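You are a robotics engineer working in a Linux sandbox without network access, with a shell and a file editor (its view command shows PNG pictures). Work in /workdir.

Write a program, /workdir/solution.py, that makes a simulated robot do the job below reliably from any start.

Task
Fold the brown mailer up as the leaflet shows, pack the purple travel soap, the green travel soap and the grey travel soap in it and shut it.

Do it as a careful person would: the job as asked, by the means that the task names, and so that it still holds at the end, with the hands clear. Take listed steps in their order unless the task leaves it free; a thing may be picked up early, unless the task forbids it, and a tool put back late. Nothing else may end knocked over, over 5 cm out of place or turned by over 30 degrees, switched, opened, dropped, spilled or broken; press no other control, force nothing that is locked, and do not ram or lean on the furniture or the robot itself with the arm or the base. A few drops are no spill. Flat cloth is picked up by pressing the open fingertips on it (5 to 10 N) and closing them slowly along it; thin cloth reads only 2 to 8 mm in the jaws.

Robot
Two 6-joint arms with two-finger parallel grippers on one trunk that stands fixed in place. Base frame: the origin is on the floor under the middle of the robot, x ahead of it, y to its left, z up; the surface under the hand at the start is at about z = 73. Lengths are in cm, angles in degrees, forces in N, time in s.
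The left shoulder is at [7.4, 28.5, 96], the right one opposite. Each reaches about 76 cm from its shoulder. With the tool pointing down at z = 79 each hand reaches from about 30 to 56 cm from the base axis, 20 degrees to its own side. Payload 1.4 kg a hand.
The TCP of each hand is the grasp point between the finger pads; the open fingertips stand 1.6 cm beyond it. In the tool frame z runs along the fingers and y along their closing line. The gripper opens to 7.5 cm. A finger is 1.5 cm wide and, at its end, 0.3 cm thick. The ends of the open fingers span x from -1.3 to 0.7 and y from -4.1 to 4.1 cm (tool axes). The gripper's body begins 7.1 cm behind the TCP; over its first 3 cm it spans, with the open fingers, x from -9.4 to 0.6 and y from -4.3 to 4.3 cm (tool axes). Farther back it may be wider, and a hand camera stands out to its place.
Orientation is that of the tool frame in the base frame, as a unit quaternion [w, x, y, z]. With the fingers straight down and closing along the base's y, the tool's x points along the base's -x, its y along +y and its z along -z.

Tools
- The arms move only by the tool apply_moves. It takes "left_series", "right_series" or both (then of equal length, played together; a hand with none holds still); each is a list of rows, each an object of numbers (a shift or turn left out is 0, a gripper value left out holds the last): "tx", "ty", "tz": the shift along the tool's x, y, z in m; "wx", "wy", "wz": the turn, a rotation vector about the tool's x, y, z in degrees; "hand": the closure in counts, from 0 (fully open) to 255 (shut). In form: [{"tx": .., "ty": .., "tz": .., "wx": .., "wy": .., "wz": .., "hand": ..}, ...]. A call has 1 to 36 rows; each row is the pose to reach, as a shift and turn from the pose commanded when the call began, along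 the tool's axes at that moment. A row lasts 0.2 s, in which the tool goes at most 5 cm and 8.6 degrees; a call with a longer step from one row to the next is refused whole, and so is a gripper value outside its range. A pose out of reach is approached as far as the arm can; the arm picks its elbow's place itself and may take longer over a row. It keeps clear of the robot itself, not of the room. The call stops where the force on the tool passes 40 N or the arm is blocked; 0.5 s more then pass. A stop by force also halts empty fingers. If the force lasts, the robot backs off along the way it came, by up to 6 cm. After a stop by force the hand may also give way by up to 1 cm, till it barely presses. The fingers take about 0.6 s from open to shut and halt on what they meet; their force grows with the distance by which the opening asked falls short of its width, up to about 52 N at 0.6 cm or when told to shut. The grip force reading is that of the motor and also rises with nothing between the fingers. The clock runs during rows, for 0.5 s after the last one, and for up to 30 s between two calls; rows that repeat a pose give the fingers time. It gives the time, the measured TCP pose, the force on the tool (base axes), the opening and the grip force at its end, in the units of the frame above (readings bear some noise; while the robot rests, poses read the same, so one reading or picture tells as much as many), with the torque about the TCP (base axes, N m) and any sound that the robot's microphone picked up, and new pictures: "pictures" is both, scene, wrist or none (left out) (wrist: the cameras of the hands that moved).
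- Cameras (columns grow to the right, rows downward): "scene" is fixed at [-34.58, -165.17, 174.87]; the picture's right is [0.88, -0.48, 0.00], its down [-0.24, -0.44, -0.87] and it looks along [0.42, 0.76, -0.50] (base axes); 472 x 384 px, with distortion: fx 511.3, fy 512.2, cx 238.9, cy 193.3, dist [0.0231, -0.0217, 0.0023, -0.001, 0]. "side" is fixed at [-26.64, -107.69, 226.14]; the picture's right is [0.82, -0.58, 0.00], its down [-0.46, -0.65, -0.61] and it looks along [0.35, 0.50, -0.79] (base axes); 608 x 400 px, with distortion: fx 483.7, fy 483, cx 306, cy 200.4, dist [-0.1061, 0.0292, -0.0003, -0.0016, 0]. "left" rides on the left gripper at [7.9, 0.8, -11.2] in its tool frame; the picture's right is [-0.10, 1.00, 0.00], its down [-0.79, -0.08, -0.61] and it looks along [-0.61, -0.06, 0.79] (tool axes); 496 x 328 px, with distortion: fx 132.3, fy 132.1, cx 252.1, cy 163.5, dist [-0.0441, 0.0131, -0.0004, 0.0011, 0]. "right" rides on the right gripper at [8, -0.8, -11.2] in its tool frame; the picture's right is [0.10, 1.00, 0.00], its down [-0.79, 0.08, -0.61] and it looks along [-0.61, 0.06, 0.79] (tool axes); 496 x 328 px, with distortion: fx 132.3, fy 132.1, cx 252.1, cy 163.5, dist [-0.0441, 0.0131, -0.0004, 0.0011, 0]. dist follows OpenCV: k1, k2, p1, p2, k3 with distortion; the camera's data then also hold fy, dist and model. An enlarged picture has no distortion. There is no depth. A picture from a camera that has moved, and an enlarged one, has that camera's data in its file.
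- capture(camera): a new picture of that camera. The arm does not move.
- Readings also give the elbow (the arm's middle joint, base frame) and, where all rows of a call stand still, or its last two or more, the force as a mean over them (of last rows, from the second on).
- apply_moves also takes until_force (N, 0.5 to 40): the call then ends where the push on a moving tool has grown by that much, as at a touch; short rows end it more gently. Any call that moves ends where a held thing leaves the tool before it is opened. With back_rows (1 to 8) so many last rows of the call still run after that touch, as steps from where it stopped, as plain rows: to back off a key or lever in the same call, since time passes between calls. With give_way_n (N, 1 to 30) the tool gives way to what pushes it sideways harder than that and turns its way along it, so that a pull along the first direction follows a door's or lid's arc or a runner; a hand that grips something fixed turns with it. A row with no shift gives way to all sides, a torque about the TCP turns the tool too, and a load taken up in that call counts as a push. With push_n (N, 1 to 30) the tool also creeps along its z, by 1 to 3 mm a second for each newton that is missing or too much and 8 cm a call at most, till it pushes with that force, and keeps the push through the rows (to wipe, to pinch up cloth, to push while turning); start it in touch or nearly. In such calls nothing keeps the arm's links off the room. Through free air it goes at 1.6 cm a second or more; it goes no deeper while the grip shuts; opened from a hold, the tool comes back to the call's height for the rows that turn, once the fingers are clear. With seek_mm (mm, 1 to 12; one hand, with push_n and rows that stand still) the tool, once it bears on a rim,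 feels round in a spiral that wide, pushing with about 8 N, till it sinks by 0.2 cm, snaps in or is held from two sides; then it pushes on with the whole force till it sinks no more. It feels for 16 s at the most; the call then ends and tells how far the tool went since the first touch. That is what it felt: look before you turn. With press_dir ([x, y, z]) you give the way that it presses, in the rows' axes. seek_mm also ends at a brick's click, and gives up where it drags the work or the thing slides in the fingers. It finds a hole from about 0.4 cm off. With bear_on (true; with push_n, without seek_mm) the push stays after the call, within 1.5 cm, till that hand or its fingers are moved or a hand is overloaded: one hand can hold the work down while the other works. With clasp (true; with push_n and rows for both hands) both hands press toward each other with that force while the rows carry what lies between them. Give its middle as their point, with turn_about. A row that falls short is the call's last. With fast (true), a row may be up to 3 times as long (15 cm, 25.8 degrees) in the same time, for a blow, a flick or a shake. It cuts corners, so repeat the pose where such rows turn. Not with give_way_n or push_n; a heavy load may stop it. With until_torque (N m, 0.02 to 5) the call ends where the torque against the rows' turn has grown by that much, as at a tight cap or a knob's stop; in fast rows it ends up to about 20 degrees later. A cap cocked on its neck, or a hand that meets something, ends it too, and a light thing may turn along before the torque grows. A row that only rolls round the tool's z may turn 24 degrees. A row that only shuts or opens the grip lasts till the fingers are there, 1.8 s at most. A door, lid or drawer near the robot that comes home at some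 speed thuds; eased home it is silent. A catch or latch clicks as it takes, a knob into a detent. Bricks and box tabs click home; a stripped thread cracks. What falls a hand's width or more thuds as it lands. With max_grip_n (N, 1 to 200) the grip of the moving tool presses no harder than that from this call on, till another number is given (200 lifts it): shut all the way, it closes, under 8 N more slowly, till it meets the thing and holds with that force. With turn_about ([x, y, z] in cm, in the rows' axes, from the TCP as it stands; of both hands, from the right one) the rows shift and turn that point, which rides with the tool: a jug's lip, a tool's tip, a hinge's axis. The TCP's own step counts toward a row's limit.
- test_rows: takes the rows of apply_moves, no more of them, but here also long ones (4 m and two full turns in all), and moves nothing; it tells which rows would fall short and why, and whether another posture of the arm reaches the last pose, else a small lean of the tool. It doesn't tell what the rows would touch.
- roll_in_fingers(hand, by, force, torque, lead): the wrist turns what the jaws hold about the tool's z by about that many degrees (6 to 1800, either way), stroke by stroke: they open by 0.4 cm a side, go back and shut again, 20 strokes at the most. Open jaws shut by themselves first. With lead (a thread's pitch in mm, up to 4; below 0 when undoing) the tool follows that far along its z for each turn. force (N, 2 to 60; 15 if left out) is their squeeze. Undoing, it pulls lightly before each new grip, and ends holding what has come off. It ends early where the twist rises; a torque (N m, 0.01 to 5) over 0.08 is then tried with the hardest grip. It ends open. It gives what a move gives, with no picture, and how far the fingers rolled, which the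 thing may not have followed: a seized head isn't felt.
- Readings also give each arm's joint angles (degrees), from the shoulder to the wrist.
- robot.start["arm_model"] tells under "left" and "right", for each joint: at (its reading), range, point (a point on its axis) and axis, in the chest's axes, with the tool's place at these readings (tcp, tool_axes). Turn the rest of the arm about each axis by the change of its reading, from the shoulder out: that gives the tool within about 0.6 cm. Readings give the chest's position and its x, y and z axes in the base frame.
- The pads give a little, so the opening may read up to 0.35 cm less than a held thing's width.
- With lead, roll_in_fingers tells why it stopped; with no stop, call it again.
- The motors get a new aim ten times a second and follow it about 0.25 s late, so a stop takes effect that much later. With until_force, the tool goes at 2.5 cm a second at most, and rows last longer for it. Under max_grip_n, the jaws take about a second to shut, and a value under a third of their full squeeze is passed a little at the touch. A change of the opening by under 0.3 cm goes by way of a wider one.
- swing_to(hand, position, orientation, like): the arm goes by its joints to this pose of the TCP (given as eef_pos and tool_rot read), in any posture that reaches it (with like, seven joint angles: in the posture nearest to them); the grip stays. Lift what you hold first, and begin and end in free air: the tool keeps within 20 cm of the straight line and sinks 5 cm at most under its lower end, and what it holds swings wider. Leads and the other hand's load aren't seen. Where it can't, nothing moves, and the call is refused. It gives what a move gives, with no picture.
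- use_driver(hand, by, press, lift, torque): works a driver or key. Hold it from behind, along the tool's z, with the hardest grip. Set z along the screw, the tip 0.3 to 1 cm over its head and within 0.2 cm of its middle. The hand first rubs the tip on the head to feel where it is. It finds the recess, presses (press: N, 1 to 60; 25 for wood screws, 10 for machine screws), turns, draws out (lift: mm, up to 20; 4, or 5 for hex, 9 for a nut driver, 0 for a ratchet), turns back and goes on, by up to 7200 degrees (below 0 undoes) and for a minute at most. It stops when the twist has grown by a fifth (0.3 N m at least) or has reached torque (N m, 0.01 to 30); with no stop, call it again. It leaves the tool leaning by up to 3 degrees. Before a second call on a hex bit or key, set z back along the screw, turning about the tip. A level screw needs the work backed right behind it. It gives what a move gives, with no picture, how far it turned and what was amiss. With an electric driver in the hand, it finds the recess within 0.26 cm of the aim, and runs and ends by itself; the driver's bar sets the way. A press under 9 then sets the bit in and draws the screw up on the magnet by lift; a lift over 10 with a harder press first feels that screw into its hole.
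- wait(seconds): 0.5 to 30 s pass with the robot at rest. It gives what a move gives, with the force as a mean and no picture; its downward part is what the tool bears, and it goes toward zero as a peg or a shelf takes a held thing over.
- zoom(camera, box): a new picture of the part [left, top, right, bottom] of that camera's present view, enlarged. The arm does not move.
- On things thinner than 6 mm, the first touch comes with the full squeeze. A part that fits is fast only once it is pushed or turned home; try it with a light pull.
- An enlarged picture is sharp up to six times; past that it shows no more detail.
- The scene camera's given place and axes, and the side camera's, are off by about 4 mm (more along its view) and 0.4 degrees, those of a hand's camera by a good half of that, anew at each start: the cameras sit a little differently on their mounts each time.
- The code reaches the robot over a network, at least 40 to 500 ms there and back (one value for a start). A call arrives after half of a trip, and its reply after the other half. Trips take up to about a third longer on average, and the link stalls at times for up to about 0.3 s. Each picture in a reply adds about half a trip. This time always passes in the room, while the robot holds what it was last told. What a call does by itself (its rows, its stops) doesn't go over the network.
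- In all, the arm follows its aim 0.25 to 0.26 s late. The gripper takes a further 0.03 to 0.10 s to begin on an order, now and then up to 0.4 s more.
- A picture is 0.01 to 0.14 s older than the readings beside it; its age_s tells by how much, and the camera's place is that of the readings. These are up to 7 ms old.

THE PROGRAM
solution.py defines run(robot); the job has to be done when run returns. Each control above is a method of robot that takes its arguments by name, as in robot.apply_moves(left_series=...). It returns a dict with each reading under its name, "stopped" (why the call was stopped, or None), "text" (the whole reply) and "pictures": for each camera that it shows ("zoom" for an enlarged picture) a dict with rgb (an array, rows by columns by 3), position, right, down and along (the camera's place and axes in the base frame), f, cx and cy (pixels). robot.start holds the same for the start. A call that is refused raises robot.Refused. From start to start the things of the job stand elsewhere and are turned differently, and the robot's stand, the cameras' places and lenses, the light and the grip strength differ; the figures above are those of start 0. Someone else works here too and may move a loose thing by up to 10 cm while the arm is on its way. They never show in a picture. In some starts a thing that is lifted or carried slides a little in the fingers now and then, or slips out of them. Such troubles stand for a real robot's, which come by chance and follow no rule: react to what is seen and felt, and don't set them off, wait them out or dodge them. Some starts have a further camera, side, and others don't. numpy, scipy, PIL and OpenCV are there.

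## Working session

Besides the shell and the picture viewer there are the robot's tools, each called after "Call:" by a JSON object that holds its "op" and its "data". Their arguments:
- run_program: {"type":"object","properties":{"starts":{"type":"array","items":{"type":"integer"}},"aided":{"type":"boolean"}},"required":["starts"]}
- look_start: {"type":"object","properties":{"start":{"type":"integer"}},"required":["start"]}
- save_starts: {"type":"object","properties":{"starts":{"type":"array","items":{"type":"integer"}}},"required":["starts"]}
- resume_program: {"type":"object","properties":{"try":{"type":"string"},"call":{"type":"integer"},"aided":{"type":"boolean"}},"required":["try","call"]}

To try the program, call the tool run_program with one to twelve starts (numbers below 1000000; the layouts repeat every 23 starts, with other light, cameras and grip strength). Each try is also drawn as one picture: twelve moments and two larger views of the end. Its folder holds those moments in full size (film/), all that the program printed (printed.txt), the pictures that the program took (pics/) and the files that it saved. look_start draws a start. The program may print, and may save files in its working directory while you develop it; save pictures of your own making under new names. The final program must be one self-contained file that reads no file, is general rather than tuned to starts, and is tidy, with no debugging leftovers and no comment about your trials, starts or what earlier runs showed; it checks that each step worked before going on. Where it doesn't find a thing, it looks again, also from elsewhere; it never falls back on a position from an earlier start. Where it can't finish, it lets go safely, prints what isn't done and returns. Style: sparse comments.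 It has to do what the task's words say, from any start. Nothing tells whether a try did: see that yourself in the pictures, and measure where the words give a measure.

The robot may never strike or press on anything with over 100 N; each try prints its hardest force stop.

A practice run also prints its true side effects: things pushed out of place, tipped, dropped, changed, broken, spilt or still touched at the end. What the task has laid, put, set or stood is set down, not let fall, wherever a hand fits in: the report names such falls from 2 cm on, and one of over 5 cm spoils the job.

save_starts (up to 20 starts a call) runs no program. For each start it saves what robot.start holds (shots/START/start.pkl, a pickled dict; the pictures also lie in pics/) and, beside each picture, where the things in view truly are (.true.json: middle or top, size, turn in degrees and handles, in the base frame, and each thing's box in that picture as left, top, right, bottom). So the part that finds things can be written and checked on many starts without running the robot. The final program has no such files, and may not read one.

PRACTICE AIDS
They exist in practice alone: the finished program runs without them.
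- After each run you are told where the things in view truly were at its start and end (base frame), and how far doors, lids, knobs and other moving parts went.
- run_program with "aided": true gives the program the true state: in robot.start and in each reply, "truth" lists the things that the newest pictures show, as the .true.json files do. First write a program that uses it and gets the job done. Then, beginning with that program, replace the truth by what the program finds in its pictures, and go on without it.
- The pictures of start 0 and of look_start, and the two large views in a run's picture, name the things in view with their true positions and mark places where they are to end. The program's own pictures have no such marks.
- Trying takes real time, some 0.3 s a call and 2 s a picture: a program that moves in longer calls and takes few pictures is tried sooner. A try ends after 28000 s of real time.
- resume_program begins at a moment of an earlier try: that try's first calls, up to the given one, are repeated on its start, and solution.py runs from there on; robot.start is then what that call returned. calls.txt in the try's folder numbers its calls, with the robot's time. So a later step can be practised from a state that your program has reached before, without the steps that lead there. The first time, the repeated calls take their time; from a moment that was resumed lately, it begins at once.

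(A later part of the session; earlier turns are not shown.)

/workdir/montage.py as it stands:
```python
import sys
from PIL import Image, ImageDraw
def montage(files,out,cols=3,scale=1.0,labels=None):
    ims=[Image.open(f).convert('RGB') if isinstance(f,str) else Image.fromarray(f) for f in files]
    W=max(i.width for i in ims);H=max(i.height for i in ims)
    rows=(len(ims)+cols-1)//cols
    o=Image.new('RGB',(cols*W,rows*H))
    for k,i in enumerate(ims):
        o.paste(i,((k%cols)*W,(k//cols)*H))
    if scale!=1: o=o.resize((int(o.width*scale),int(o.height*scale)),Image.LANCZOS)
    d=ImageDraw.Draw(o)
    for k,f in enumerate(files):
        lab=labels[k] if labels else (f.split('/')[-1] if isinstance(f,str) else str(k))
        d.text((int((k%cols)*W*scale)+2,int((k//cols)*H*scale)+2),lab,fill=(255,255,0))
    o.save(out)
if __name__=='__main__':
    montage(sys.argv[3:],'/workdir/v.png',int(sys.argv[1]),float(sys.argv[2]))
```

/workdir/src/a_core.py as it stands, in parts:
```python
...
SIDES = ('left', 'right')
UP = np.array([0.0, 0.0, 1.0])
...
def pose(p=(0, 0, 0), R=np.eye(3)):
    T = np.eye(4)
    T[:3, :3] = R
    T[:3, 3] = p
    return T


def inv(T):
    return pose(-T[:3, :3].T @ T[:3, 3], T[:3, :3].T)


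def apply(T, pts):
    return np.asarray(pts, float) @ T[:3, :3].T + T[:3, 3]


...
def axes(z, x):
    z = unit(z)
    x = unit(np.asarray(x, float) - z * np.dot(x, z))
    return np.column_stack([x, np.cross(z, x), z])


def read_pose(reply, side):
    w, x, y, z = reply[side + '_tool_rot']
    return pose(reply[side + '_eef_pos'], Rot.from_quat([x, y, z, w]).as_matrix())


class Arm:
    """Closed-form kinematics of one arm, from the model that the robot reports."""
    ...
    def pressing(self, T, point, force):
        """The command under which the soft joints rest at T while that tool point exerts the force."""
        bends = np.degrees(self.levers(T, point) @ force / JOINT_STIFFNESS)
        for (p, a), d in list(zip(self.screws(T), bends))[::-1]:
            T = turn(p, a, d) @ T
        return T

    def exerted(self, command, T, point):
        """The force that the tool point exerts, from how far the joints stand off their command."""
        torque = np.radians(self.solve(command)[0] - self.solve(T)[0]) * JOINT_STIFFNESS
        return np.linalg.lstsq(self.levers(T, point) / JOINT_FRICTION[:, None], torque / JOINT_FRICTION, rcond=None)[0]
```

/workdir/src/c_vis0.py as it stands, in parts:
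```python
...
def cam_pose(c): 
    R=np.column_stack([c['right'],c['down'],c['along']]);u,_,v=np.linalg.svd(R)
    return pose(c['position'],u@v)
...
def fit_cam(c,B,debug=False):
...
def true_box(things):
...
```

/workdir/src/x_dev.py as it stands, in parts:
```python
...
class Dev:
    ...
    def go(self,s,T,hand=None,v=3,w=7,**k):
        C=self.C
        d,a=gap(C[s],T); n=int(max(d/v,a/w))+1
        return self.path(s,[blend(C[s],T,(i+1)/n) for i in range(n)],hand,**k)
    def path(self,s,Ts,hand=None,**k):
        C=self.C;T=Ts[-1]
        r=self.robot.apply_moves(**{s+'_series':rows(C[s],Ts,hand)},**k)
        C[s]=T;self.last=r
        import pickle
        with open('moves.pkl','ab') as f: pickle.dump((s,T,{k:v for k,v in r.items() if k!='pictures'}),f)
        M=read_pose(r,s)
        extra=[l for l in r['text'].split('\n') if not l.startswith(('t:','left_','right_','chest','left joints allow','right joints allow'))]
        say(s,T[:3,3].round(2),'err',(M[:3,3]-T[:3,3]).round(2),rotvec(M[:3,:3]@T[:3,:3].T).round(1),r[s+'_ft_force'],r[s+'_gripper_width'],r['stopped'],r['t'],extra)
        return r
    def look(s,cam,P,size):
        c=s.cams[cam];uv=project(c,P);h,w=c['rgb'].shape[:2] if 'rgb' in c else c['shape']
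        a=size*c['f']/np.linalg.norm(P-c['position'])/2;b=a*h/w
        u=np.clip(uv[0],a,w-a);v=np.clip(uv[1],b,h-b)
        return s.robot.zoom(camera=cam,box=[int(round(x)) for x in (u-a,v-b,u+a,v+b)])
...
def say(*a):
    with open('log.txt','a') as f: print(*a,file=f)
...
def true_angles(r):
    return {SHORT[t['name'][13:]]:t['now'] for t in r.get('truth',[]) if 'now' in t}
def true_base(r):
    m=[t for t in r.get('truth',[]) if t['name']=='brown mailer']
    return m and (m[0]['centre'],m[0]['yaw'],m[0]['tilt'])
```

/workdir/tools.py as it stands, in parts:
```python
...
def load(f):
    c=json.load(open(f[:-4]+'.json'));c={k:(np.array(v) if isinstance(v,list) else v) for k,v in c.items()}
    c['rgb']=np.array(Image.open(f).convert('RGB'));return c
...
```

View /workdir/start0/pics/000_side.png

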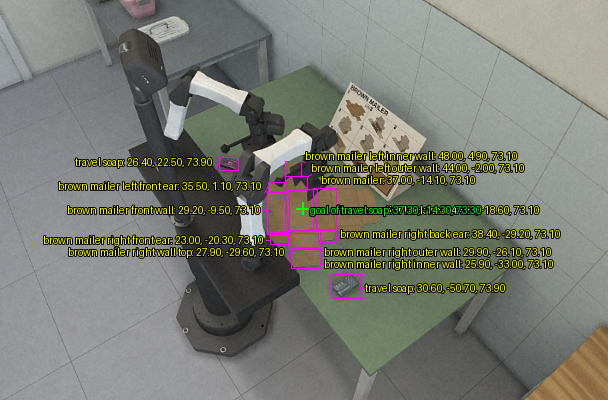

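```bash
cd /workdir; ls runs/015_start14 runs/015_start14/*; cat runs/015_start14/log.txt | cut -c1-250; ls pics | head
```

```text
runs/015_start14/calls.txt
runs/015_start14/film.png
runs/015_start14/log.txt
runs/015_start14/moves.pkl
runs/015_start14/printed.txt
runs/015_start14/solution.py

runs/015_start14:
calls.txt
film
film.png
log.txt
moves.pkl
pics
printed.txt
solution.py

runs/015_start14/film:
00_0s.png
01_5s.png
02_12s.png
03_18s.png
04_19s.png
05_24s.png
06_37s.png
07_42s.png
08_48s.png
09_53s.png
10_74s.png
11_74s.png

runs/015_start14/pics:
000_left.json
000_left.png
000_right.json
000_right.png
000_scene.json
000_scene.png
000_side.json
000_side.png
004_zoom.json
004_zoom.png
014_scene.json
014_scene.png
016_zoom.json
016_zoom.png
020_zoom.json
020_zoom.png
022_zoom.json
022_zoom.png
024_zoom.json
024_zoom.png
026_zoom.json
026_zoom.png
029_zoom.json
029_zoom.png
031_zoom.json
031_zoom.png
033_zoom.json
033_zoom.png
036_zoom.json
036_zoom.png
038_zoom.json
038_zoom.png
041_zoom.json
041_zoom.png
043_zoom.json
043_zoom.png
046_zoom.json
046_zoom.png
048_zoom.json
048_zoom.png
051_zoom.json
051_zoom.png
054_zoom.json
054_zoom.png
right [ 30. -30.  90.] err [0.12 0.06 0.  ] [-0.3  0.2 -0.2] [1.3, 0.3, 0.1] 7.49 None 2.2 []
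left [47.14  5.2  79.  ] err [-0.23  0.24  0.17] [0.2 0.1 0.6] [-0.8, 0.2, 0.2] 7.49 None 5.4 []
left [46.81  5.34 75.02] err [ 0.02 -0.09  0.39] [ 0.2 -0.4  0.2] [-3.1, 1.3, 1.4] 7.49 None 6.7 []
left [45.39  6.34 73.03] err [ 1.27 -0.93  2.01] [-2.  -2.9  0. ] [-0.1, 0.5, 5.6] 7.49 None 8.8 []
left [40.5   5.97 73.4 ] err [ 2.94 -1.06  1.82] [-3.1 -5.2  0.2] [2.0, -0.6, 3.9] 7.49 None 12.0 []
# drag [-1.21886124 -0.21814802 -5.78164408]
left [41.86  4.97 78.18] err [ 0.01  0.12 -0.44] [ 0.5  0.2 -0. ] [2.8, -1.9, -0.4] 7.49 None 13.2 []
left [43.86  5.14 78.16] err [-0.01  0.01  0.1 ] [ 0.3 -0.3  0.1] [-3.3, 1.0, 1.3] 0.0 None 14.4 []
left [43.82  5.07 74.76] err [ 0.04 -0.05  0.41] [ 0.4 -0.4  0. ] [-0.1, -0.1, 0.3] 0.0 None 15.4 []
left [41.97  7.36 71.08] err [ 1.89 -2.15  3.85] [-5.3 -3.3  0.4] [-0.5, 0.0, 12.5] 0.0 None 18.4 []
right [ 31.2  -14.16  78.29] err [ 0.14 -0.09  0.2 ] [ 0.3  0.1 -0.3] [-0.2, 0.0, 1.3] 0.0 None 21.2 []
right [ 30.68 -14.12  72.09] err [-0.02  0.03  0.15] [-0.1 -0.6  0.2] [0.5, -0.5, 1.8] 0.0 None 22.6 []
right [ 33.36 -13.77  72.02] err [-2.33 -0.44 -0.51] [-0.8  2.7  1.1] [0.1, 0.4, 0.2] 0.0 stopped in row 1 (right hand): the force on the tool passed its limit at 40 N (the readings are from after the stop); the commanded pose is now the measured one
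# under ([45.0, -3.0, 73.1], -82.0, 0) {} F [ -0.9  10.7 -19.6] tip [  8.64 -14.23  -2.6 ]
right [ 33.68 -13.74  73.01] err [-1.98 -0.32 -0.38] [-0.6  1.9  1. ] [-0.9, 1.4, -0.9] 0.0 None 25.3 ['stops so far: 1, the hardest at 40 N']
# lift ([45.0, -3.0, 73.1], -82.0, 0) {} F [ -0.9  10.1 -18.8] tip [  8.56 -13.55  -1.46]
right [ 34.01 -13.72  74.  ] err [-2.25 -0.49 -0.75] [-0.9  2.7  0.9] [-1.8, 0.0, -1.5] 0.0 None 26.9 ['stops so far: 1, the hardest at 40 N']
# lift ([45.0, -3.0, 73.1], -82.0, 0) {} F [ -0.3   7.3 -13.1] tip [  8.71 -13.55  -0.84]
right [ 34.24 -13.7   74.99] err [-2.38 -0.42 -0.74] [-0.9  2.8  1. ] [-0.7, -0.1, -0.2] 0.0 None 28.5 ['stops so far: 1, the hardest at 40 N']
# lift ([45.0, -3.0, 73.1], -82.0, 0) {} F [ -0.5   8.2 -14.3] tip [  8.62 -13.47   0.16]
right [ 34.76 -13.65  75.98] err [-1.74 -0.17 -0.47] [-0.4  1.6  1. ] [-0.5, 0.7, -0.1] 0.0 None 30.1 ['stops so far: 1, the hardest at 40 N']
# lift ([45.0, -3.0, 73.1], -82.0, 0) {} F [ -0.3   6.5 -11.7] tip [  8.44 -12.28   1.46]
right [ 30.77 -14.16  75.08] err [-1.4  -0.39 -0.18] [-0.5  1.6  0.8] [-0.3, 0.2, 0.9] 0.0 None 31.2 ['stops so far: 1, the hardest at 40 N']
# rel ([45.0, -3.0, 73.1], -82.0, 0) {} F [ -1.2   9.9 -17.1] tip [  8.71 -15.98   0.76]
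right [ 36.97 -13.4   78.  ] err [-1.65 -0.22 -0.46] [-0.7  1.3  0.6] [0.0, -0.7, -0.4] 0.0 None 34.4 ['stops so far: 1, the hardest at 40 N']
# ('at', 60) ([45.0, -3.0, 73.1], -82.0, 0) {} F [-0.4  4.9 -8.5] tip [  8.52 -10.02   3.55]
right [ 34.8  -13.62  74.35] err [-1.34 -0.2   0.19] [-0.3  0.9  0.9] [-2.3, -0.9, 3.1] 0.0 None 36.8 ['stops so far: 1, the hardest at 40 N']
# rel ([45.0, -2.9, 73.1], -82.0, 0) {} F [ -1.4  11.1 -19.4] tip [  8.52 -11.8    0.51]
right [ 39.4  -13.09  78.86] err [-1.67 -0.13 -0.23] [-0.5  0.9  0.7] [-1.5, -0.9, -0.2] 0.0 None 40.0 ['stops so far: 1, the hardest at 40 N']
# ('at', 90) ([45.0, -2.9, 73.1], -82.0, 0) {} F [-0.4  5.2 -9.1] tip [ 8.41 -7.6   4.71]
right [ 35.72 -13.54  76.79] err [-1.34 -0.05 -0.22] [-0.4  1.2  0.8] [-0.5, 0.2, 0.2] 0.0 None 42.4 ['stops so far: 1, the hardest at 40 N']
# rel ([45.0, -2.9, 73.1], -82.0, 0) {} F [ -0.6   6.3 -10.6] tip [  8.38 -10.92   2.56]
right [ 40.7  -12.92  78.78] err [-1.55 -0.08 -0.24] [-0.6  0.8  0.7] [-0.4, 0.3, 0.8] 0.0 None 45.5 ['stops so far: 1, the hardest at 40 N']
# ('at', 105) ([45.0, -2.9, 73.1], -82.0, 0) {} F [-0.3  4.2 -7.4] tip [ 8.38 -6.16  4.66]
right [ 36.62 -13.44  77.74] err [-1.41 -0.19 -0.29] [-0.6  1.4  0.9] [0.5, 0.1, 0.6] 0.0 None 47.9 ['stops so far: 1, the hardest at 40 N']
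# rel ([45.0, -2.9, 73.1], -82.0, 0) {} F [-0.4  5.4 -8.5] tip [  8.51 -10.13   3.46]
right [ 41.93 -12.75  78.37] err [-1.46 -0.09 -0.25] [-0.5  0.9  0.6] [-1.4, -1.6, 0.0] 0.0 None 51.1 ['stops so far: 1, the hardest at 40 N']
# ('at', 120) ([45.0, -2.9, 73.1], -82.0, 0) {} F [-0.2  3.5 -6.2] tip [ 8.4  -4.82  4.27]
right [ 37.72 -13.31  78.43] err [-1.44 -0.17 -0.53] [-0.6  1.7  1. ] [0.4, -0.5, 0.0] 0.0 None 53.5 ['stops so far: 1, the hardest at 40 N']
# rel ([45.0, -2.9, 73.1], -82.0, 0) {} F [ 0.1  3.2 -4.5] tip [ 8.49 -9.07  3.93]
# 20s ([45.0, -2.9, 73.1], -82.0, 0) {} F [ 0.1  3.2 -4.5] tip [ 8.49 -9.07  3.93]
```

View /workdir/runs/015_start14/film.png

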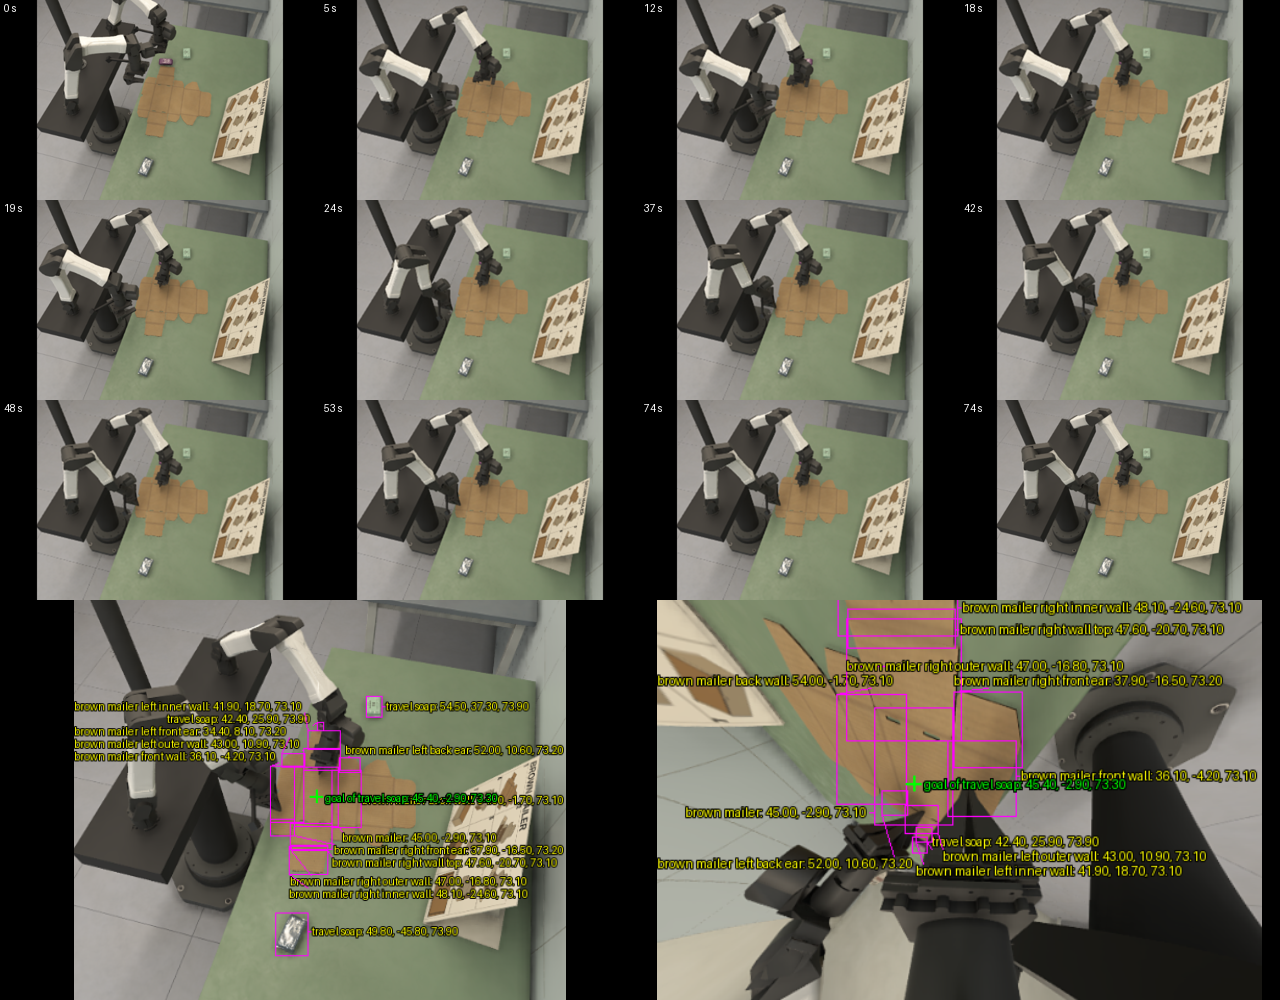

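```bash
cd /workdir; python3 montage.py 3 1.0 runs/015_start14/pics/{000_scene,000_side,000_left,004_zoom,016_zoom,020_zoom}.png; cat runs/015_start14/printed.txt | tail -30; python3 -c "
import pickle
s=pickle.load(open('shots/14/start.pkl','rb'))
print(s.keys()); print(s['text'][:3000])
import json
print(open('shots/14/pics/000_side.true.json').read()[:3000])
"; ls shots/14 shots/14/pics
```

```text
dict_keys(['stopped', 'text', 't', 'left_eef_pos', 'left_tool_rot', 'left_ft_force', 'left_wrist_torque', 'left_gripper_width', 'left_grip_force', 'left_joint angles', 'left_elbow', 'right_eef_pos', 'right_tool_rot', 'right_ft_force', 'right_wrist_torque', 'right_gripper_width', 'right_grip_force', 'right_joint angles', 'right_elbow', 'chest position', 'chest axes', 'pictures', 'arm_model'])
t: 0.0
left_eef_pos: [36.57, 14.84, 94.24]
left_tool_rot: [0.0, 0.001, 1.0, -0.002]
left_ft_force: [-0.5, 0.2, 0.1]
left_wrist_torque: [0.01, 0.01, -0.02]
left_gripper_width: 7.49
left_grip_force: 0.0
left_joint angles: [23.3, 24.4, 0.0, 83.4, 72.1, 89.8, 23.3]
left_elbow: [17.89, 24.88, 119.98]
right_eef_pos: [31.79, -9.92, 96.84]
right_tool_rot: [-0.001, -0.002, 1.0, 0.002]
right_ft_force: [-0.7, -1.0, 0.2]
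right_wrist_torque: [-0.03, 0.01, 0.0]
right_gripper_width: 7.49
right_grip_force: 0.1
right_joint angles: [33.6, 20.0, 0.0, 83.6, 76.3, 89.8, 33.3]
right_elbow: [15.18, -23.89, 120.8]
chest position: [-0.0, 0.01, 96.0]
chest axes: [[1.0, 0.0, 0.0], [0.0, 1.0, 0.0], [0.0, 0.0, 1.0]]
{"time_s": 0.0, "things": [{"name": "brown mailer", "centre": [46.9, -2.9, 73.1], "size": [20.6, 10.8, 0.3], "yaw": -85.0, "tilt": 0, "foot_top_z": [73.0, 73.3], "box": [285, 200, 323, 223]}, {"name": "travel soap", "centre": [42.4, 25.9, 73.9], "size": [9.1, 5.0, 1.8], "yaw": 11.0, "tilt": 0, "foot_top_z": [73.0, 74.8]}, {"name": "brown mailer inside", "top": [47.3, -2.8, 73.3], "size": [16.2, 8.1], "yaw": -85.0}, {"name": "travel soap", "centre": [54.5, 37.3, 73.9], "size": [9.1, 5.0, 1.8], "yaw": 102.0, "tilt": 0, "foot_top_z": [73.0, 74.8]}, {"name": "travel soap", "centre": [49.8, -45.8, 73.9], "size": [9.1, 5.0, 1.8], "yaw": -98.0, "tilt": 0, "foot_top_z": [73.0, 74.8], "box": [348, 241, 366, 254]}, {"name": "brown mailer left front ear", "centre": [36.9, 8.7, 73.1], "handles": [[37.1, 10.5, 73.1]], "moves": "turns", "axis": [1.0, 0.09, 0.0], "pivot": [36.9, 6.3, 73.1], "now": -0.0, "shut_open": [90.0, 0.0], "box": [276, 204, 285, 212]}, {"name": "brown mailer left wall top", "centre": [45.2, 15.0, 73.1], "moves": "turns", "axis": [1.0, 0.09, 0.0], "pivot": [45.3, 14.7, 73.1], "now": 0.0, "shut_open": [90.0, 0.0]}, {"name": "brown mailer left inner wall", "centre": [44.9, 19.0, 73.1], "handles": [[44.6, 21.8, 73.1]], "moves": "turns", "axis": [1.0, 0.09, 0.0], "pivot": [45.2, 15.4, 73.1], "now": 0.0, "shut_open": [90.0, 0.0], "box": [277, 190, 291, 200]}, {"name": "brown mailer left outer wall", "centre": [45.6, 11.1, 73.1], "moves": "turns", "axis": [1.0, 0.09, 0.0], "pivot": [45.9, 7.4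, 73.1], "now": -0.0, "shut_open": [90.0, 0.0], "box": [278, 195, 299, 207]}, {"name": "brown mailer front wall", "centre": [37.9, -3.7, 73.1], "moves": "turns", "axis": [-0.09, 1.0, 0.0], "pivot": [41.5, -3.4, 73.1], "now": -0.0, "shut_open": [90.0, 0.0], "box": [276, 207, 309, 228]}, {"name": "brown mailer right front ear", "centre": [39.1, -16.0, 73.1], "handles": [[39.6, -17.8, 73.1]], "moves": "turns", "axis": [-1.0, -0.09, 0.0], "pivot": [38.7, -13.6, 73.1], "now": -0.0, "shut_open": [90.0, 0.0], "box": [298, 224, 314, 231]}, {"name": "brown mailer left back ear", "centre": [54.6, 10.3, 73.1], "handles": [[54.1, 12.0, 73.1]], "moves": "turns", "axis": [1.0, 0.09, 0.0], "pivot": [55.0, 7.9, 73.1], "now": 0.0, "shut_open": [90.0, 0.0], "box": [296, 193, 309, 200]}, {"name": "brown mailer right outer wall", "centre": [48.1, -16.8, 73.1], "moves": "turns", "axis": [-1.0, -0.09, 0.0], "pivot": [47.8, -13.2, 73.1], "now": -0.0, "shut_open": [90.0, 0.0], "box": [309, 216, 333, 230]}, {"name": "brown mailer right wall top", "centre": [48.5, -20.8, 73.1], "moves": "turns", "axis": [-1.0, -0.09, 0.0], "pivot": [48.4, -20.4, 73.1], "now": 0.0, "shut_open": [90.0, 0.0]}, {"name": "brown mailer right inner wall", "centre": [48.8, -24.7, 73.1], "handles": [[49.1, -27.5, 73.1]], "moves": "turns", "axis": [-1.0, -0.09, 0.0], "pivot": [48.5, -21.1, 73.1], "now": 0.0, "shut_open": [90.0, 0.0], "box": [319, 223, 341, 236]}, {"name": "brown mailer back wall", "centre": [5
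shots/14:
pics
start.pkl

shots/14/pics:
000_left.json
000_left.png
000_left.true.json
000_right.json
000_right.png
000_right.true.json
000_scene.json
000_scene.png
000_scene.true.json
000_side.json
000_side.png
000_side.true.json
```

View /workdir/v.png

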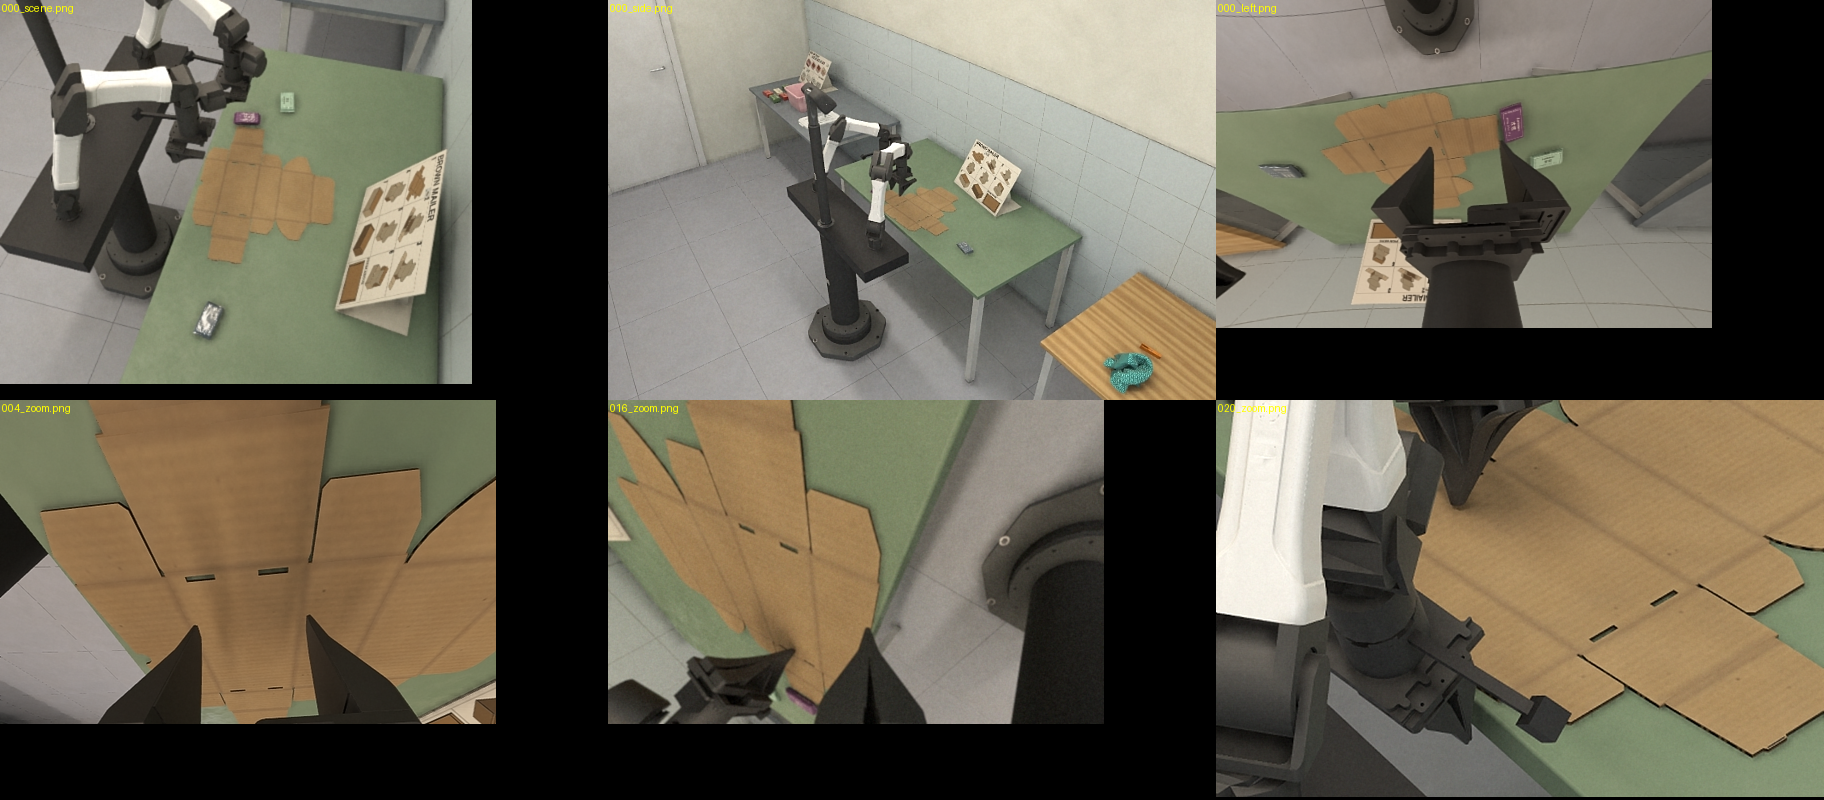

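```bash
cd /workdir; cat runs/013_start14/solution.py | tail -32; grep '#' runs/013_start14/log.txt | cut -c1-200 | head -50; grep -h -o "\[.[a-zA-Z ]*\(reach\|leant\|short\).*" runs/*/log.txt runs/*/printed.txt | cut -c1-420 | sort | uniq | head
```

```text
    def T(p,z,x): return B@pose(p,axes(z,x))
    def calib(s):
        z=robot.zoom(camera=s,box=[99,10,397,207])['pictures']['zoom']
        Tc,n,res=fit_cam(z,B);E=cam_pose(z)@inv(Tc);return E
    def show(tag,pic=True):
        r=d.look('scene',apply(B,[0,-4,5]),45)
        say('#',tag,true_base(r),{k:v for k,v in true_angles(r).items() if abs(v)>0.5})
    z=[0.4,0,-1]
    H=T([-5,1,6],z,[-1,0,0])
    d.go('left',H,hand=0);EL=calib('left')
    d.go('left',EL@T([-5,1,2.6],z,[-1,0,0]))
    d.go('left',EL@T([-5,1,-2],z,[-1,0,0]),v=0.4)
    tilt=10
    R=axes([-0.0,np.tan(np.radians(tilt)),-1],[1,0,0]);w=3.0
    k=-np.sign(R[1,1])
    def F(y,h): return B@pose([7.5,y,h],R)@pose([0.3,-k*w/2,-1.6])
    d.go('right',F(-13.2,4),hand=255*(1-w/7.5));ER=calib('right')
    d.go('right',ER@F(-13.0,1))
    d.go('right',ER@F(-13.0,-0.3),v=0.3)
    d.go('right',ER@F(-10.5,0),v=0.3)
    for y,h in ((-10.5,1.4),(-10.5,2.4),(-10.3,3.4),(-9.5,4.5)):
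        d.go('right',ER@F(y,h),v=0.2);show('lift')
    d.go('right',ER@F(-14,4.5),v=0.5);show('rel')
    d.go('right',ER@F(-14,2),hand=255);
    w=0;R=axes([-0.0,0.5,-1],[1,0,0])
    def arc(a,r=5.5,o=0.4): return ER@F(-5.4-r*np.cos(np.radians(a))-o*np.sin(np.radians(a)),r*np.sin(np.radians(a))-o*np.cos(np.radians(a)))
    d.go('right',ER@F(-14,1))
    a0=15
    for a in (60,90,105,120):
        d.path('right',[arc(u) for u in np.linspace(a0,a,12)]);show(('at',a))
        d.path('right',[arc(u) for u in np.linspace(a,a-50,8)]);show('rel');a0=a-50
    robot.wait(seconds=20);show('20s')
# lift ([47.3, -3.1, 73.1], -84.0, 0) {'front': 0.6}
# lift ([47.3, -3.1, 73.1], -84.0, 0) {'front': 0.6}
# lift ([47.3, -3.1, 73.1], -84.0, 0) {'front': 0.6}
# lift ([47.3, -3.1, 73.1], -84.0, 0) {'front': 0.6}
# rel ([47.3, -3.1, 73.1], -84.0, 0) {'front': 0.6}
# ('at', 60) ([47.3, -3.1, 73.1], -84.0, 0) {'front': 0.6}
# rel ([47.3, -3.1, 73.1], -84.0, 0) {'front': 0.6}
# ('at', 90) ([47.3, -3.1, 73.1], -84.0, 0) {}
# rel ([47.3, -3.1, 73.1], -84.0, 0) {}
# ('at', 105) ([47.3, -3.1, 73.1], -84.0, 0) {}
# rel ([47.3, -3.1, 73.1], -84.0, 0) {}
# ('at', 120) ([47.3, -3.1, 73.1], -84.0, 0) {}
# rel ([47.4, -3.1, 73.1], -84.0, 0) {}
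# 20s ([47.4, -3.1, 73.1], -84.0, 0) {}
["left hand out of reach, approached as far as the arm can: row 13 (row 13: the arm can't take that pose from this posture; short by 1.7 cm and 6.0 degrees)"]
["right hand out of reach, approached as far as the arm can: row 1 (row 1: the arm would meet the robot's body; short by 0.3 cm and 0.0 degrees)"]
["right hand out of reach, approached as far as the arm can: row 1 (row 1: the arm would meet the robot's body; short by 2.0 cm and 1.0 degrees)"]
["right hand out of reach, approached as far as the arm can: row 3 (row 3: the arm would meet the robot's body; short by 0.7 cm and 3.0 degrees)"]
["right hand out of reach, approached as far as the arm can: row 7 (row 7: the arm would meet the robot's body; short by 1.3 cm and 2.0 degrees)"]
['right hand out of reach, approached as far as the arm can: row 1 (row 1: joint 6 at its end (1 is at the shoulder); short by 0.5 cm and 6.0 degrees)']
['right hand out of reach, approached as far as the arm can: row 15 (row 15: joint 6 at its end (1 is at the shoulder); short by 1.4 cm and 7.0 degrees)']
['right hand out of reach, approached as far as the arm can: row 17 (row 17: joint 6 at its end (1 is at the shoulder); short by 1.4 cm and 6.0 degrees)']
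['right hand out of reach, approached as far as the arm can: row 2 (row 2: joint 6 at its end (1 is at the shoulder); short by 0.9 cm and 7.0 degrees)']
['right hand out of reach, approached as far as the arm can: row 2 (row 2: joint 6 at its end (1 is at the shoulder); short by 1.0 cm and 7.0 degrees)']
```

```bash
cd /workdir; cat runs/014_start14/solution.py | tail -26; grep '#' runs/014_start14/log.txt | cut -c1-200 | head -40; grep -h "reach" runs/*/log.txt runs/*/printed.txt | cut -c1-520 | head -8
```

```text
        z=robot.zoom(camera=s,box=[99,10,397,207])['pictures']['zoom']
        Tc,n,res=fit_cam(z,B);E=cam_pose(z)@inv(Tc);return E
    def show(tag,pic=True):
        r=d.look('side',apply(B,[7,-10,2]),25)
        r=robot.zoom(camera='right',box=[218,120,298,173])
        M=read_pose(d.last,'right')
        say('#',tag,true_base(r),{k:v for k,v in true_angles(r).items() if abs(v)>0.2},'F',(B[:3,:3].T@A['right'].exerted(d.C['right'],M,tip)).round(1),'tip',apply(inv(ER@B)@M,[-0.3,k*w/2,1.6]).round(2))
    z=[0.3,0,-1]
    H=T([-7,0,6],z,[-1,0,0])
    d.go('left',H,hand=0);EL=calib('left')
    H=EL@T([-7,0,1.9],z,[-1,0,0])
    d.go('left',H)
    d.go('left',A['left'].pressing(H,tip,[0,0,-16]),v=0.4)
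    B=true_box(robot.capture(camera='scene')['truth'])
    tilt=14
    R=axes([-0.0,np.tan(np.radians(tilt)),-1],[1,0,0]);w=3.0
    k=-np.sign(R[1,1])
    def F(y,h): return B@pose([7.5,y,h],R)@pose([0.3,-k*w/2,-1.6])
    def P(y,h,f): return A['right'].pressing(ER@F(y,h),tip,B[:3,:3]@f)
    d.go('right',F(-13.2,4),hand=255*(1-w/7.5));ER=calib('right')
    d.go('right',ER@F(-12.9,1))
    d.go('right',P(-12.9,0,[0,0,-2]),v=0.3)
    d.go('right',P(-12.68,0,[0,5,-1.5]),v=0.3);show('push')
    for y,h,f in ((-12.68,0.2,[0,5,1]),(-12.68,0.6,[0,5,2]),(-12.6,1.2,[0,5,2]),(-12.4,2.0,[0,4,2]),(-11.7,3.6,[0,2,2])):
        d.go('right',P(y,h,f),v=0.15);show('lift')
    d.go('right',ER@F(-14,4.0),v=0.5);show('rel')
# push ([46.9, -2.9, 73.1], -85.0, 0) {} F [ 0.   3.8 -0.6] tip [  7.25 -12.14   0.11]
# lift ([47.0, -2.8, 73.1], -84.0, 0) {} F [0.  0.1 2. ] tip [ 6.35 -9.56  1.06]
# lift ([47.0, -2.8, 73.1], -84.0, 0) {} F [ 0.  -0.3  1.4] tip [ 6.17 -8.75  2.12]
# lift ([47.0, -2.8, 73.1], -84.0, 0) {} F [ 0.  -0.3  1.6] tip [ 6.2  -8.72  2.66]
# lift ([47.0, -2.8, 73.1], -84.0, 0) {} F [ 0.1 -0.9  1. ] tip [ 6.39 -9.03  3.31]
# lift ([47.0, -2.8, 73.1], -84.0, 0) {} F [-0.2 -0.2  0.2] tip [ 6.93 -9.76  4.39]
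# rel ([47.0, -2.8, 73.1], -84.0, 0) {} F [-0.2 -0.1 -0.2] tip [  7.48 -13.87   3.96]
right [30.61 -8.35 78.86] err [ 0.21 -0.11  1.64] [ 0.4  2.2 -0.5] [0.8, 0.3, 1.1] 0.0 None 7.9 ["right hand out of reach, approached as far as the arm can: row 7 (row 7: the arm would meet the robot's body; short by 1.3 cm and 2.0 degrees)"]
right [30.94 -8.24 75.  ] err [-0.14 -0.2   5.51] [0.1 0.6 0.4] [-0.1, -0.2, 0.7] 0.0 None 8.9 ["right hand out of reach, approached as far as the arm can: row 1 (row 1: the arm would meet the robot's body; short by 2.0 cm and 1.0 degrees)"]
right [30.9  -8.24 73.7 ] err [-0.1  -0.2   6.81] [0.1 0.6 0.4] [-0.2, 0.3, -0.2] 0.0 None 9.8 ["right hand out of reach, approached as far as the arm can: row 1 (row 1: the arm would meet the robot's body; short by 0.3 cm and 0.0 degrees)"]
left [50.67 -0.51 79.  ] err [-0.87  1.17  1.2 ] [2.3 0.4 5.6] [-0.3, 1.0, -0.1] 0.0 None 3.2 ["left hand out of reach, approached as far as the arm can: row 13 (row 13: the arm can't take that pose from this posture; short by 1.7 cm and 6.0 degrees)"]
right [ 35.48 -10.22  78.84] err [-0.56  0.47  8.53] [  6.2   2.4 -40.5] [0.6, -0.6, 1.6] 3.05 None 10.3 ['right hand out of reach, approached as far as the arm can: row 9 (row 9: the arm would meet the other arm; short by 1.2 cm and 6.0 degrees)', 'the right forearm leant on something, up to 5 N']
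right [ 36.02 -11.8   74.75] err [-2.81  0.41  8.7 ] [  3.3   3.3 -39.8] [0.7, 1.4, 0.3] 3.05 None 12.8 ['right hand out of reach, approached as far as the arm can: row 3 (row 3: the arm would meet the other arm; short by 0.4 cm and 0.0 degrees)']
right [ 38.52 -11.57  74.98] err [-5.31  0.17  8.46] [  3.3   3.3 -39.8] [-0.9, 0.8, 0.1] 3.05 None 13.8 ['right hand out of reach, approached as far as the arm can: row 2 (row 2: the arm would meet the other arm; short by 0.6 cm and 0.0 degrees)']
right [ 33.14 -12.05  75.73] err [-3.51  3.1   9.41] [  5.4  11.4 -39.3] [-0.6, -0.2, 0.1] 0.0 None 27.4 ['right hand out of reach, approached as far as the arm can: row 3 (row 3: the arm would meet the other arm; short by 1.0 cm and 8.0 degrees)']
```

```bash
cd /workdir; python3 - <<'E'
s=open('src/x_dev.py').read()
s=s.replace("""        M=read_pose(r,s)
""","""        M=read_pose(r,s)
        if 'now the measured' in r['text'] or 'out of reach' in r['text']: C[s]=M
""")
open('src/x_dev.py','w').write(s)
E
cat > solution.py <<'E'
import sys,os,pickle
sys.path.insert(0,'/workdir/src')
from c_vis0 import *
from x_dev import *
def run(robot):
    d=Dev(robot); B=true_box(robot.start['truth']);A={s:Arm(robot.start,s) for s in SIDES};tip=[-0.3,0,1.6]
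    def T(p,z,x): return B@pose(p,axes(z,x))
    def calib(s):
        z=robot.zoom(camera=s,box=[99,10,397,207])['pictures']['zoom']
        Tc,n,res=fit_cam(z,B);E=cam_pose(z)@inv(Tc);return E
    def show(tag,pic=True):
        r=d.look('side',apply(B,[5,-6,4]),40)
        M=read_pose(d.last,'right')
        say('#',tag,true_base(r),{k:v for k,v in true_angles(r).items() if abs(v)>0.2},'F',(B[:3,:3].T@A['right'].exerted(d.C['right'],M,tip)).round(1),'tip',apply(inv(ER@B)@M,tip).round(2))
    z=[0.3,0,-1];x=[-1,0,0]
    d.go('right',pose([30,-30,90],axes(-UP,[-1,-1,0])))
    H=T([-1,1,6],z,x)
    d.go('left',H,hand=0);EL=calib('left')
    H=EL@T([-1,1,1.9],z,x)
    d.go('left',H)
    d.go('left',A['left'].pressing(H,tip,[0,0,-6]),v=0.4)
    H=EL@T([-1,-5.5,1.9],z,x)
    d.go('left',A['left'].pressing(H,tip,[-2,0,-6]),v=0.4)
    say('# drag',A['left'].exerted(d.C['left'],read_pose(d.last,'left'),tip))
    d.go('left',EL@T([-1,-5.5,5],z,x))
    B=true_box(robot.capture(camera='scene')['truth'])
    z=[0.4,-0.1,-1]
    d.go('left',EL@T([-7,1.5,5],z,x),hand=120)
    H=EL@T([-7,1.5,1.8],z,x)
    d.go('left',H)
    d.go('left',A['left'].pressing(H,tip,[0,0,-12]),v=0.4)
    B=true_box(robot.capture(camera='scene')['truth'])
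    R=axes([-0.3,0.55,-1],[1,0,0])
    def F(y,h): return B@pose([8.5,y,h],R)@pose([0.3,0,-1.6])
    d.go('right',F(-14.5,4),hand=255);ER=calib('right')
    d.go('right',ER@F(-15.5,-2))
    d.go('right',ER@F(-13,-2));show('under')
    for y,h in ((-12,-1),(-11.5,0),(-11,1),(-10.5,2)):
        d.go('right',ER@F(y,h),v=0.3);show('lift')
    d.go('right',ER@F(-14.5,1));show('rel')
    def arc(a,r=5,o=0.5): return ER@F(-5.4-r*np.cos(np.radians(a))-o*np.sin(np.radians(a)),r*np.sin(np.radians(a))-o*np.cos(np.radians(a)))
    a0=10
    d.go('right',ER@F(-13.5,-0.5))
    for a in (60,90,105,120):
        d.path('right',[arc(u) for u in np.linspace(a0,a,12)]);show(('at',a))
        d.path('right',[arc(u) for u in np.linspace(a,a-45,8)]);show('rel');a0=a-45
    robot.wait(seconds=20);show('20s')
E
```

```text
(no output)
```

Call:
{"op": "run_program", "data": {"starts": [14], "aided": true}}

```text
start 14: the program ran to its end; ended at 77 s after 46 calls; force stops 0; side effects: parcel is still touched; picture: runs/016_start14/film.png
truly, at the start (base frame, cm): brown mailer middle [46.9, -2.9, 73.1], turned -85.0 degrees; travel soap middle [42.4, 25.9, 73.9], turned 11.0 degrees; brown mailer inside top [47.3, -2.8, 73.3], turned -85.0 degrees; travel soap middle [54.5, 37.3, 73.9], turned 102.0 degrees; travel soap middle [49.8, -45.8, 73.9], turned -98.0 degrees; brown mailer left front ear middle [36.9, 8.7, 73.1], turned to -0.0 degrees (shut 90.0, open 0.0); brown mailer left wall top middle [45.2, 15.0, 73.1], turned to 0.0 degrees (shut 90.0, open 0.0); brown mailer left inner wall middle [44.9, 19.0, 73.1], turned to 0.0 degrees (shut 90.0, open 0.0); brown mailer left outer wall middle [45.6, 11.1, 73.1], turned to -0.0 degrees (shut 90.0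, open 0.0); brown mailer front wall middle [37.9, -3.7, 73.1], turned to -0.0 degrees (shut 90.0, open 0.0); brown mailer right front ear middle [39.1, -16.0, 73.1], turned to -0.0 degrees (shut 90.0, open 0.0); brown mailer left back ear middle [54.6, 10.3, 73.1], turned to 0.0 degrees (shut 90.0, open 0.0); brown mailer right outer wall middle [48.1, -16.8, 73.1], turned to -0.0 degrees (shut 90.0, open 0.0); brown mailer right wall top middle [48.5, -20.8, 73.1], turned to 0.0 degrees (shut 90.0, open 0.0); brown mailer right inner wall middle [48.8, -24.7, 73.1], turned to 0.0 degrees (shut 90.0, open 0.0); brown mailer back wall middle [55.9, -2.0, 73.1], turned to -0.0 degrees (shut 90.0, open 0.0)
truly, at the end (base frame, cm): brown mailer middle [43.4, -3.0, 73.1], turned -82.0 degrees; travel soap middle [42.4, 25.9, 73.9], turned 11.0 degrees; brown mailer inside top [43.8, -3.0, 73.3], turned -82.0 degrees; travel soap middle [54.5, 37.3, 73.9], turned 102.0 degrees; travel soap middle [49.8, -45.8, 73.9], turned -98.0 degrees; brown mailer right front ear middle [36.3, -16.6, 73.2], turned to 0.0 degrees (shut 90.0, open 0.0); brown mailer left outer wall middle [41.4, 10.8, 73.1], turned to 0.0 degrees (shut 90.0, open 0.0); brown mailer left back ear middle [50.5, 10.5, 73.2], turned to 0.1 degrees (shut 90.0, open 0.0); brown mailer front wall middle [34.4, -4.3, 73.2], turned to 0.3 degrees (shut 90.0, open 0.0); brown mailer left wall top middle [40.8, 14.8, 73.2], turned to -0.0 degrees (shut 90.0, open 0.0); brown mailer back wall middle [52.4, -1.8, 73.1], turned to 0.0 degrees (shut 90.0, open 0.0); brown mailer left front ear middle [32.8, 8.0, 73.2], turned to 0.0 degrees (shut 90.0, open 0.0); brown mailer right outer wall middle [45.3, -16.9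, 73.2], turned to 0.0 degrees (shut 90.0, open 0.0); brown mailer right wall top middle [45.9, -20.9, 73.2], turned to -0.0 degrees (shut 90.0, open 0.0); brown mailer left inner wall middle [40.3, 18.6, 73.2], turned to -0.0 degrees (shut 90.0, open 0.0); brown mailer left lid wing middle [59.4, 11.3, 73.2], turned to 0.0 degrees (shut 90.0, open 0.0)
truly, parts that move: brown mailer left front ear turns from 90 (shut) to 0 (open) degrees: -0 at the start, -0 to -0 on the way, 0 at the end; brown mailer left wall top turns from 90 (shut) to 0 (open) degrees: 0 at the start, 0 to 0 on the way, -0 at the end; brown mailer left inner wall turns from 90 (shut) to 0 (open) degrees: 0 at the start, 0 to 0 on the way, -0 at the end; brown mailer left outer wall turns from 90 (shut) to 0 (open) degrees: -0 at the start, -0 to -0 on the way, 0 at the end; brown mailer front wall turns from 90 (shut) to 0 (open) degrees: -0 at the start, -0 to 3.4 on the way, 0.3 at the end; brown mailer right front ear turns from 90 (shut) to 0 (open) degrees: -0 at the start, -0 to -0 on the way, 0 at the end; brown mailer left back ear turns from 90 (shut) to 0 (open) degrees: 0 at the start, 0 to 0.1 on the way, 0.1 at the end; brown mailer right outer wall turns from 90 (shut) to 0 (open) degrees: -0 at the start, -0 to -0 on the way, 0 at the end
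```

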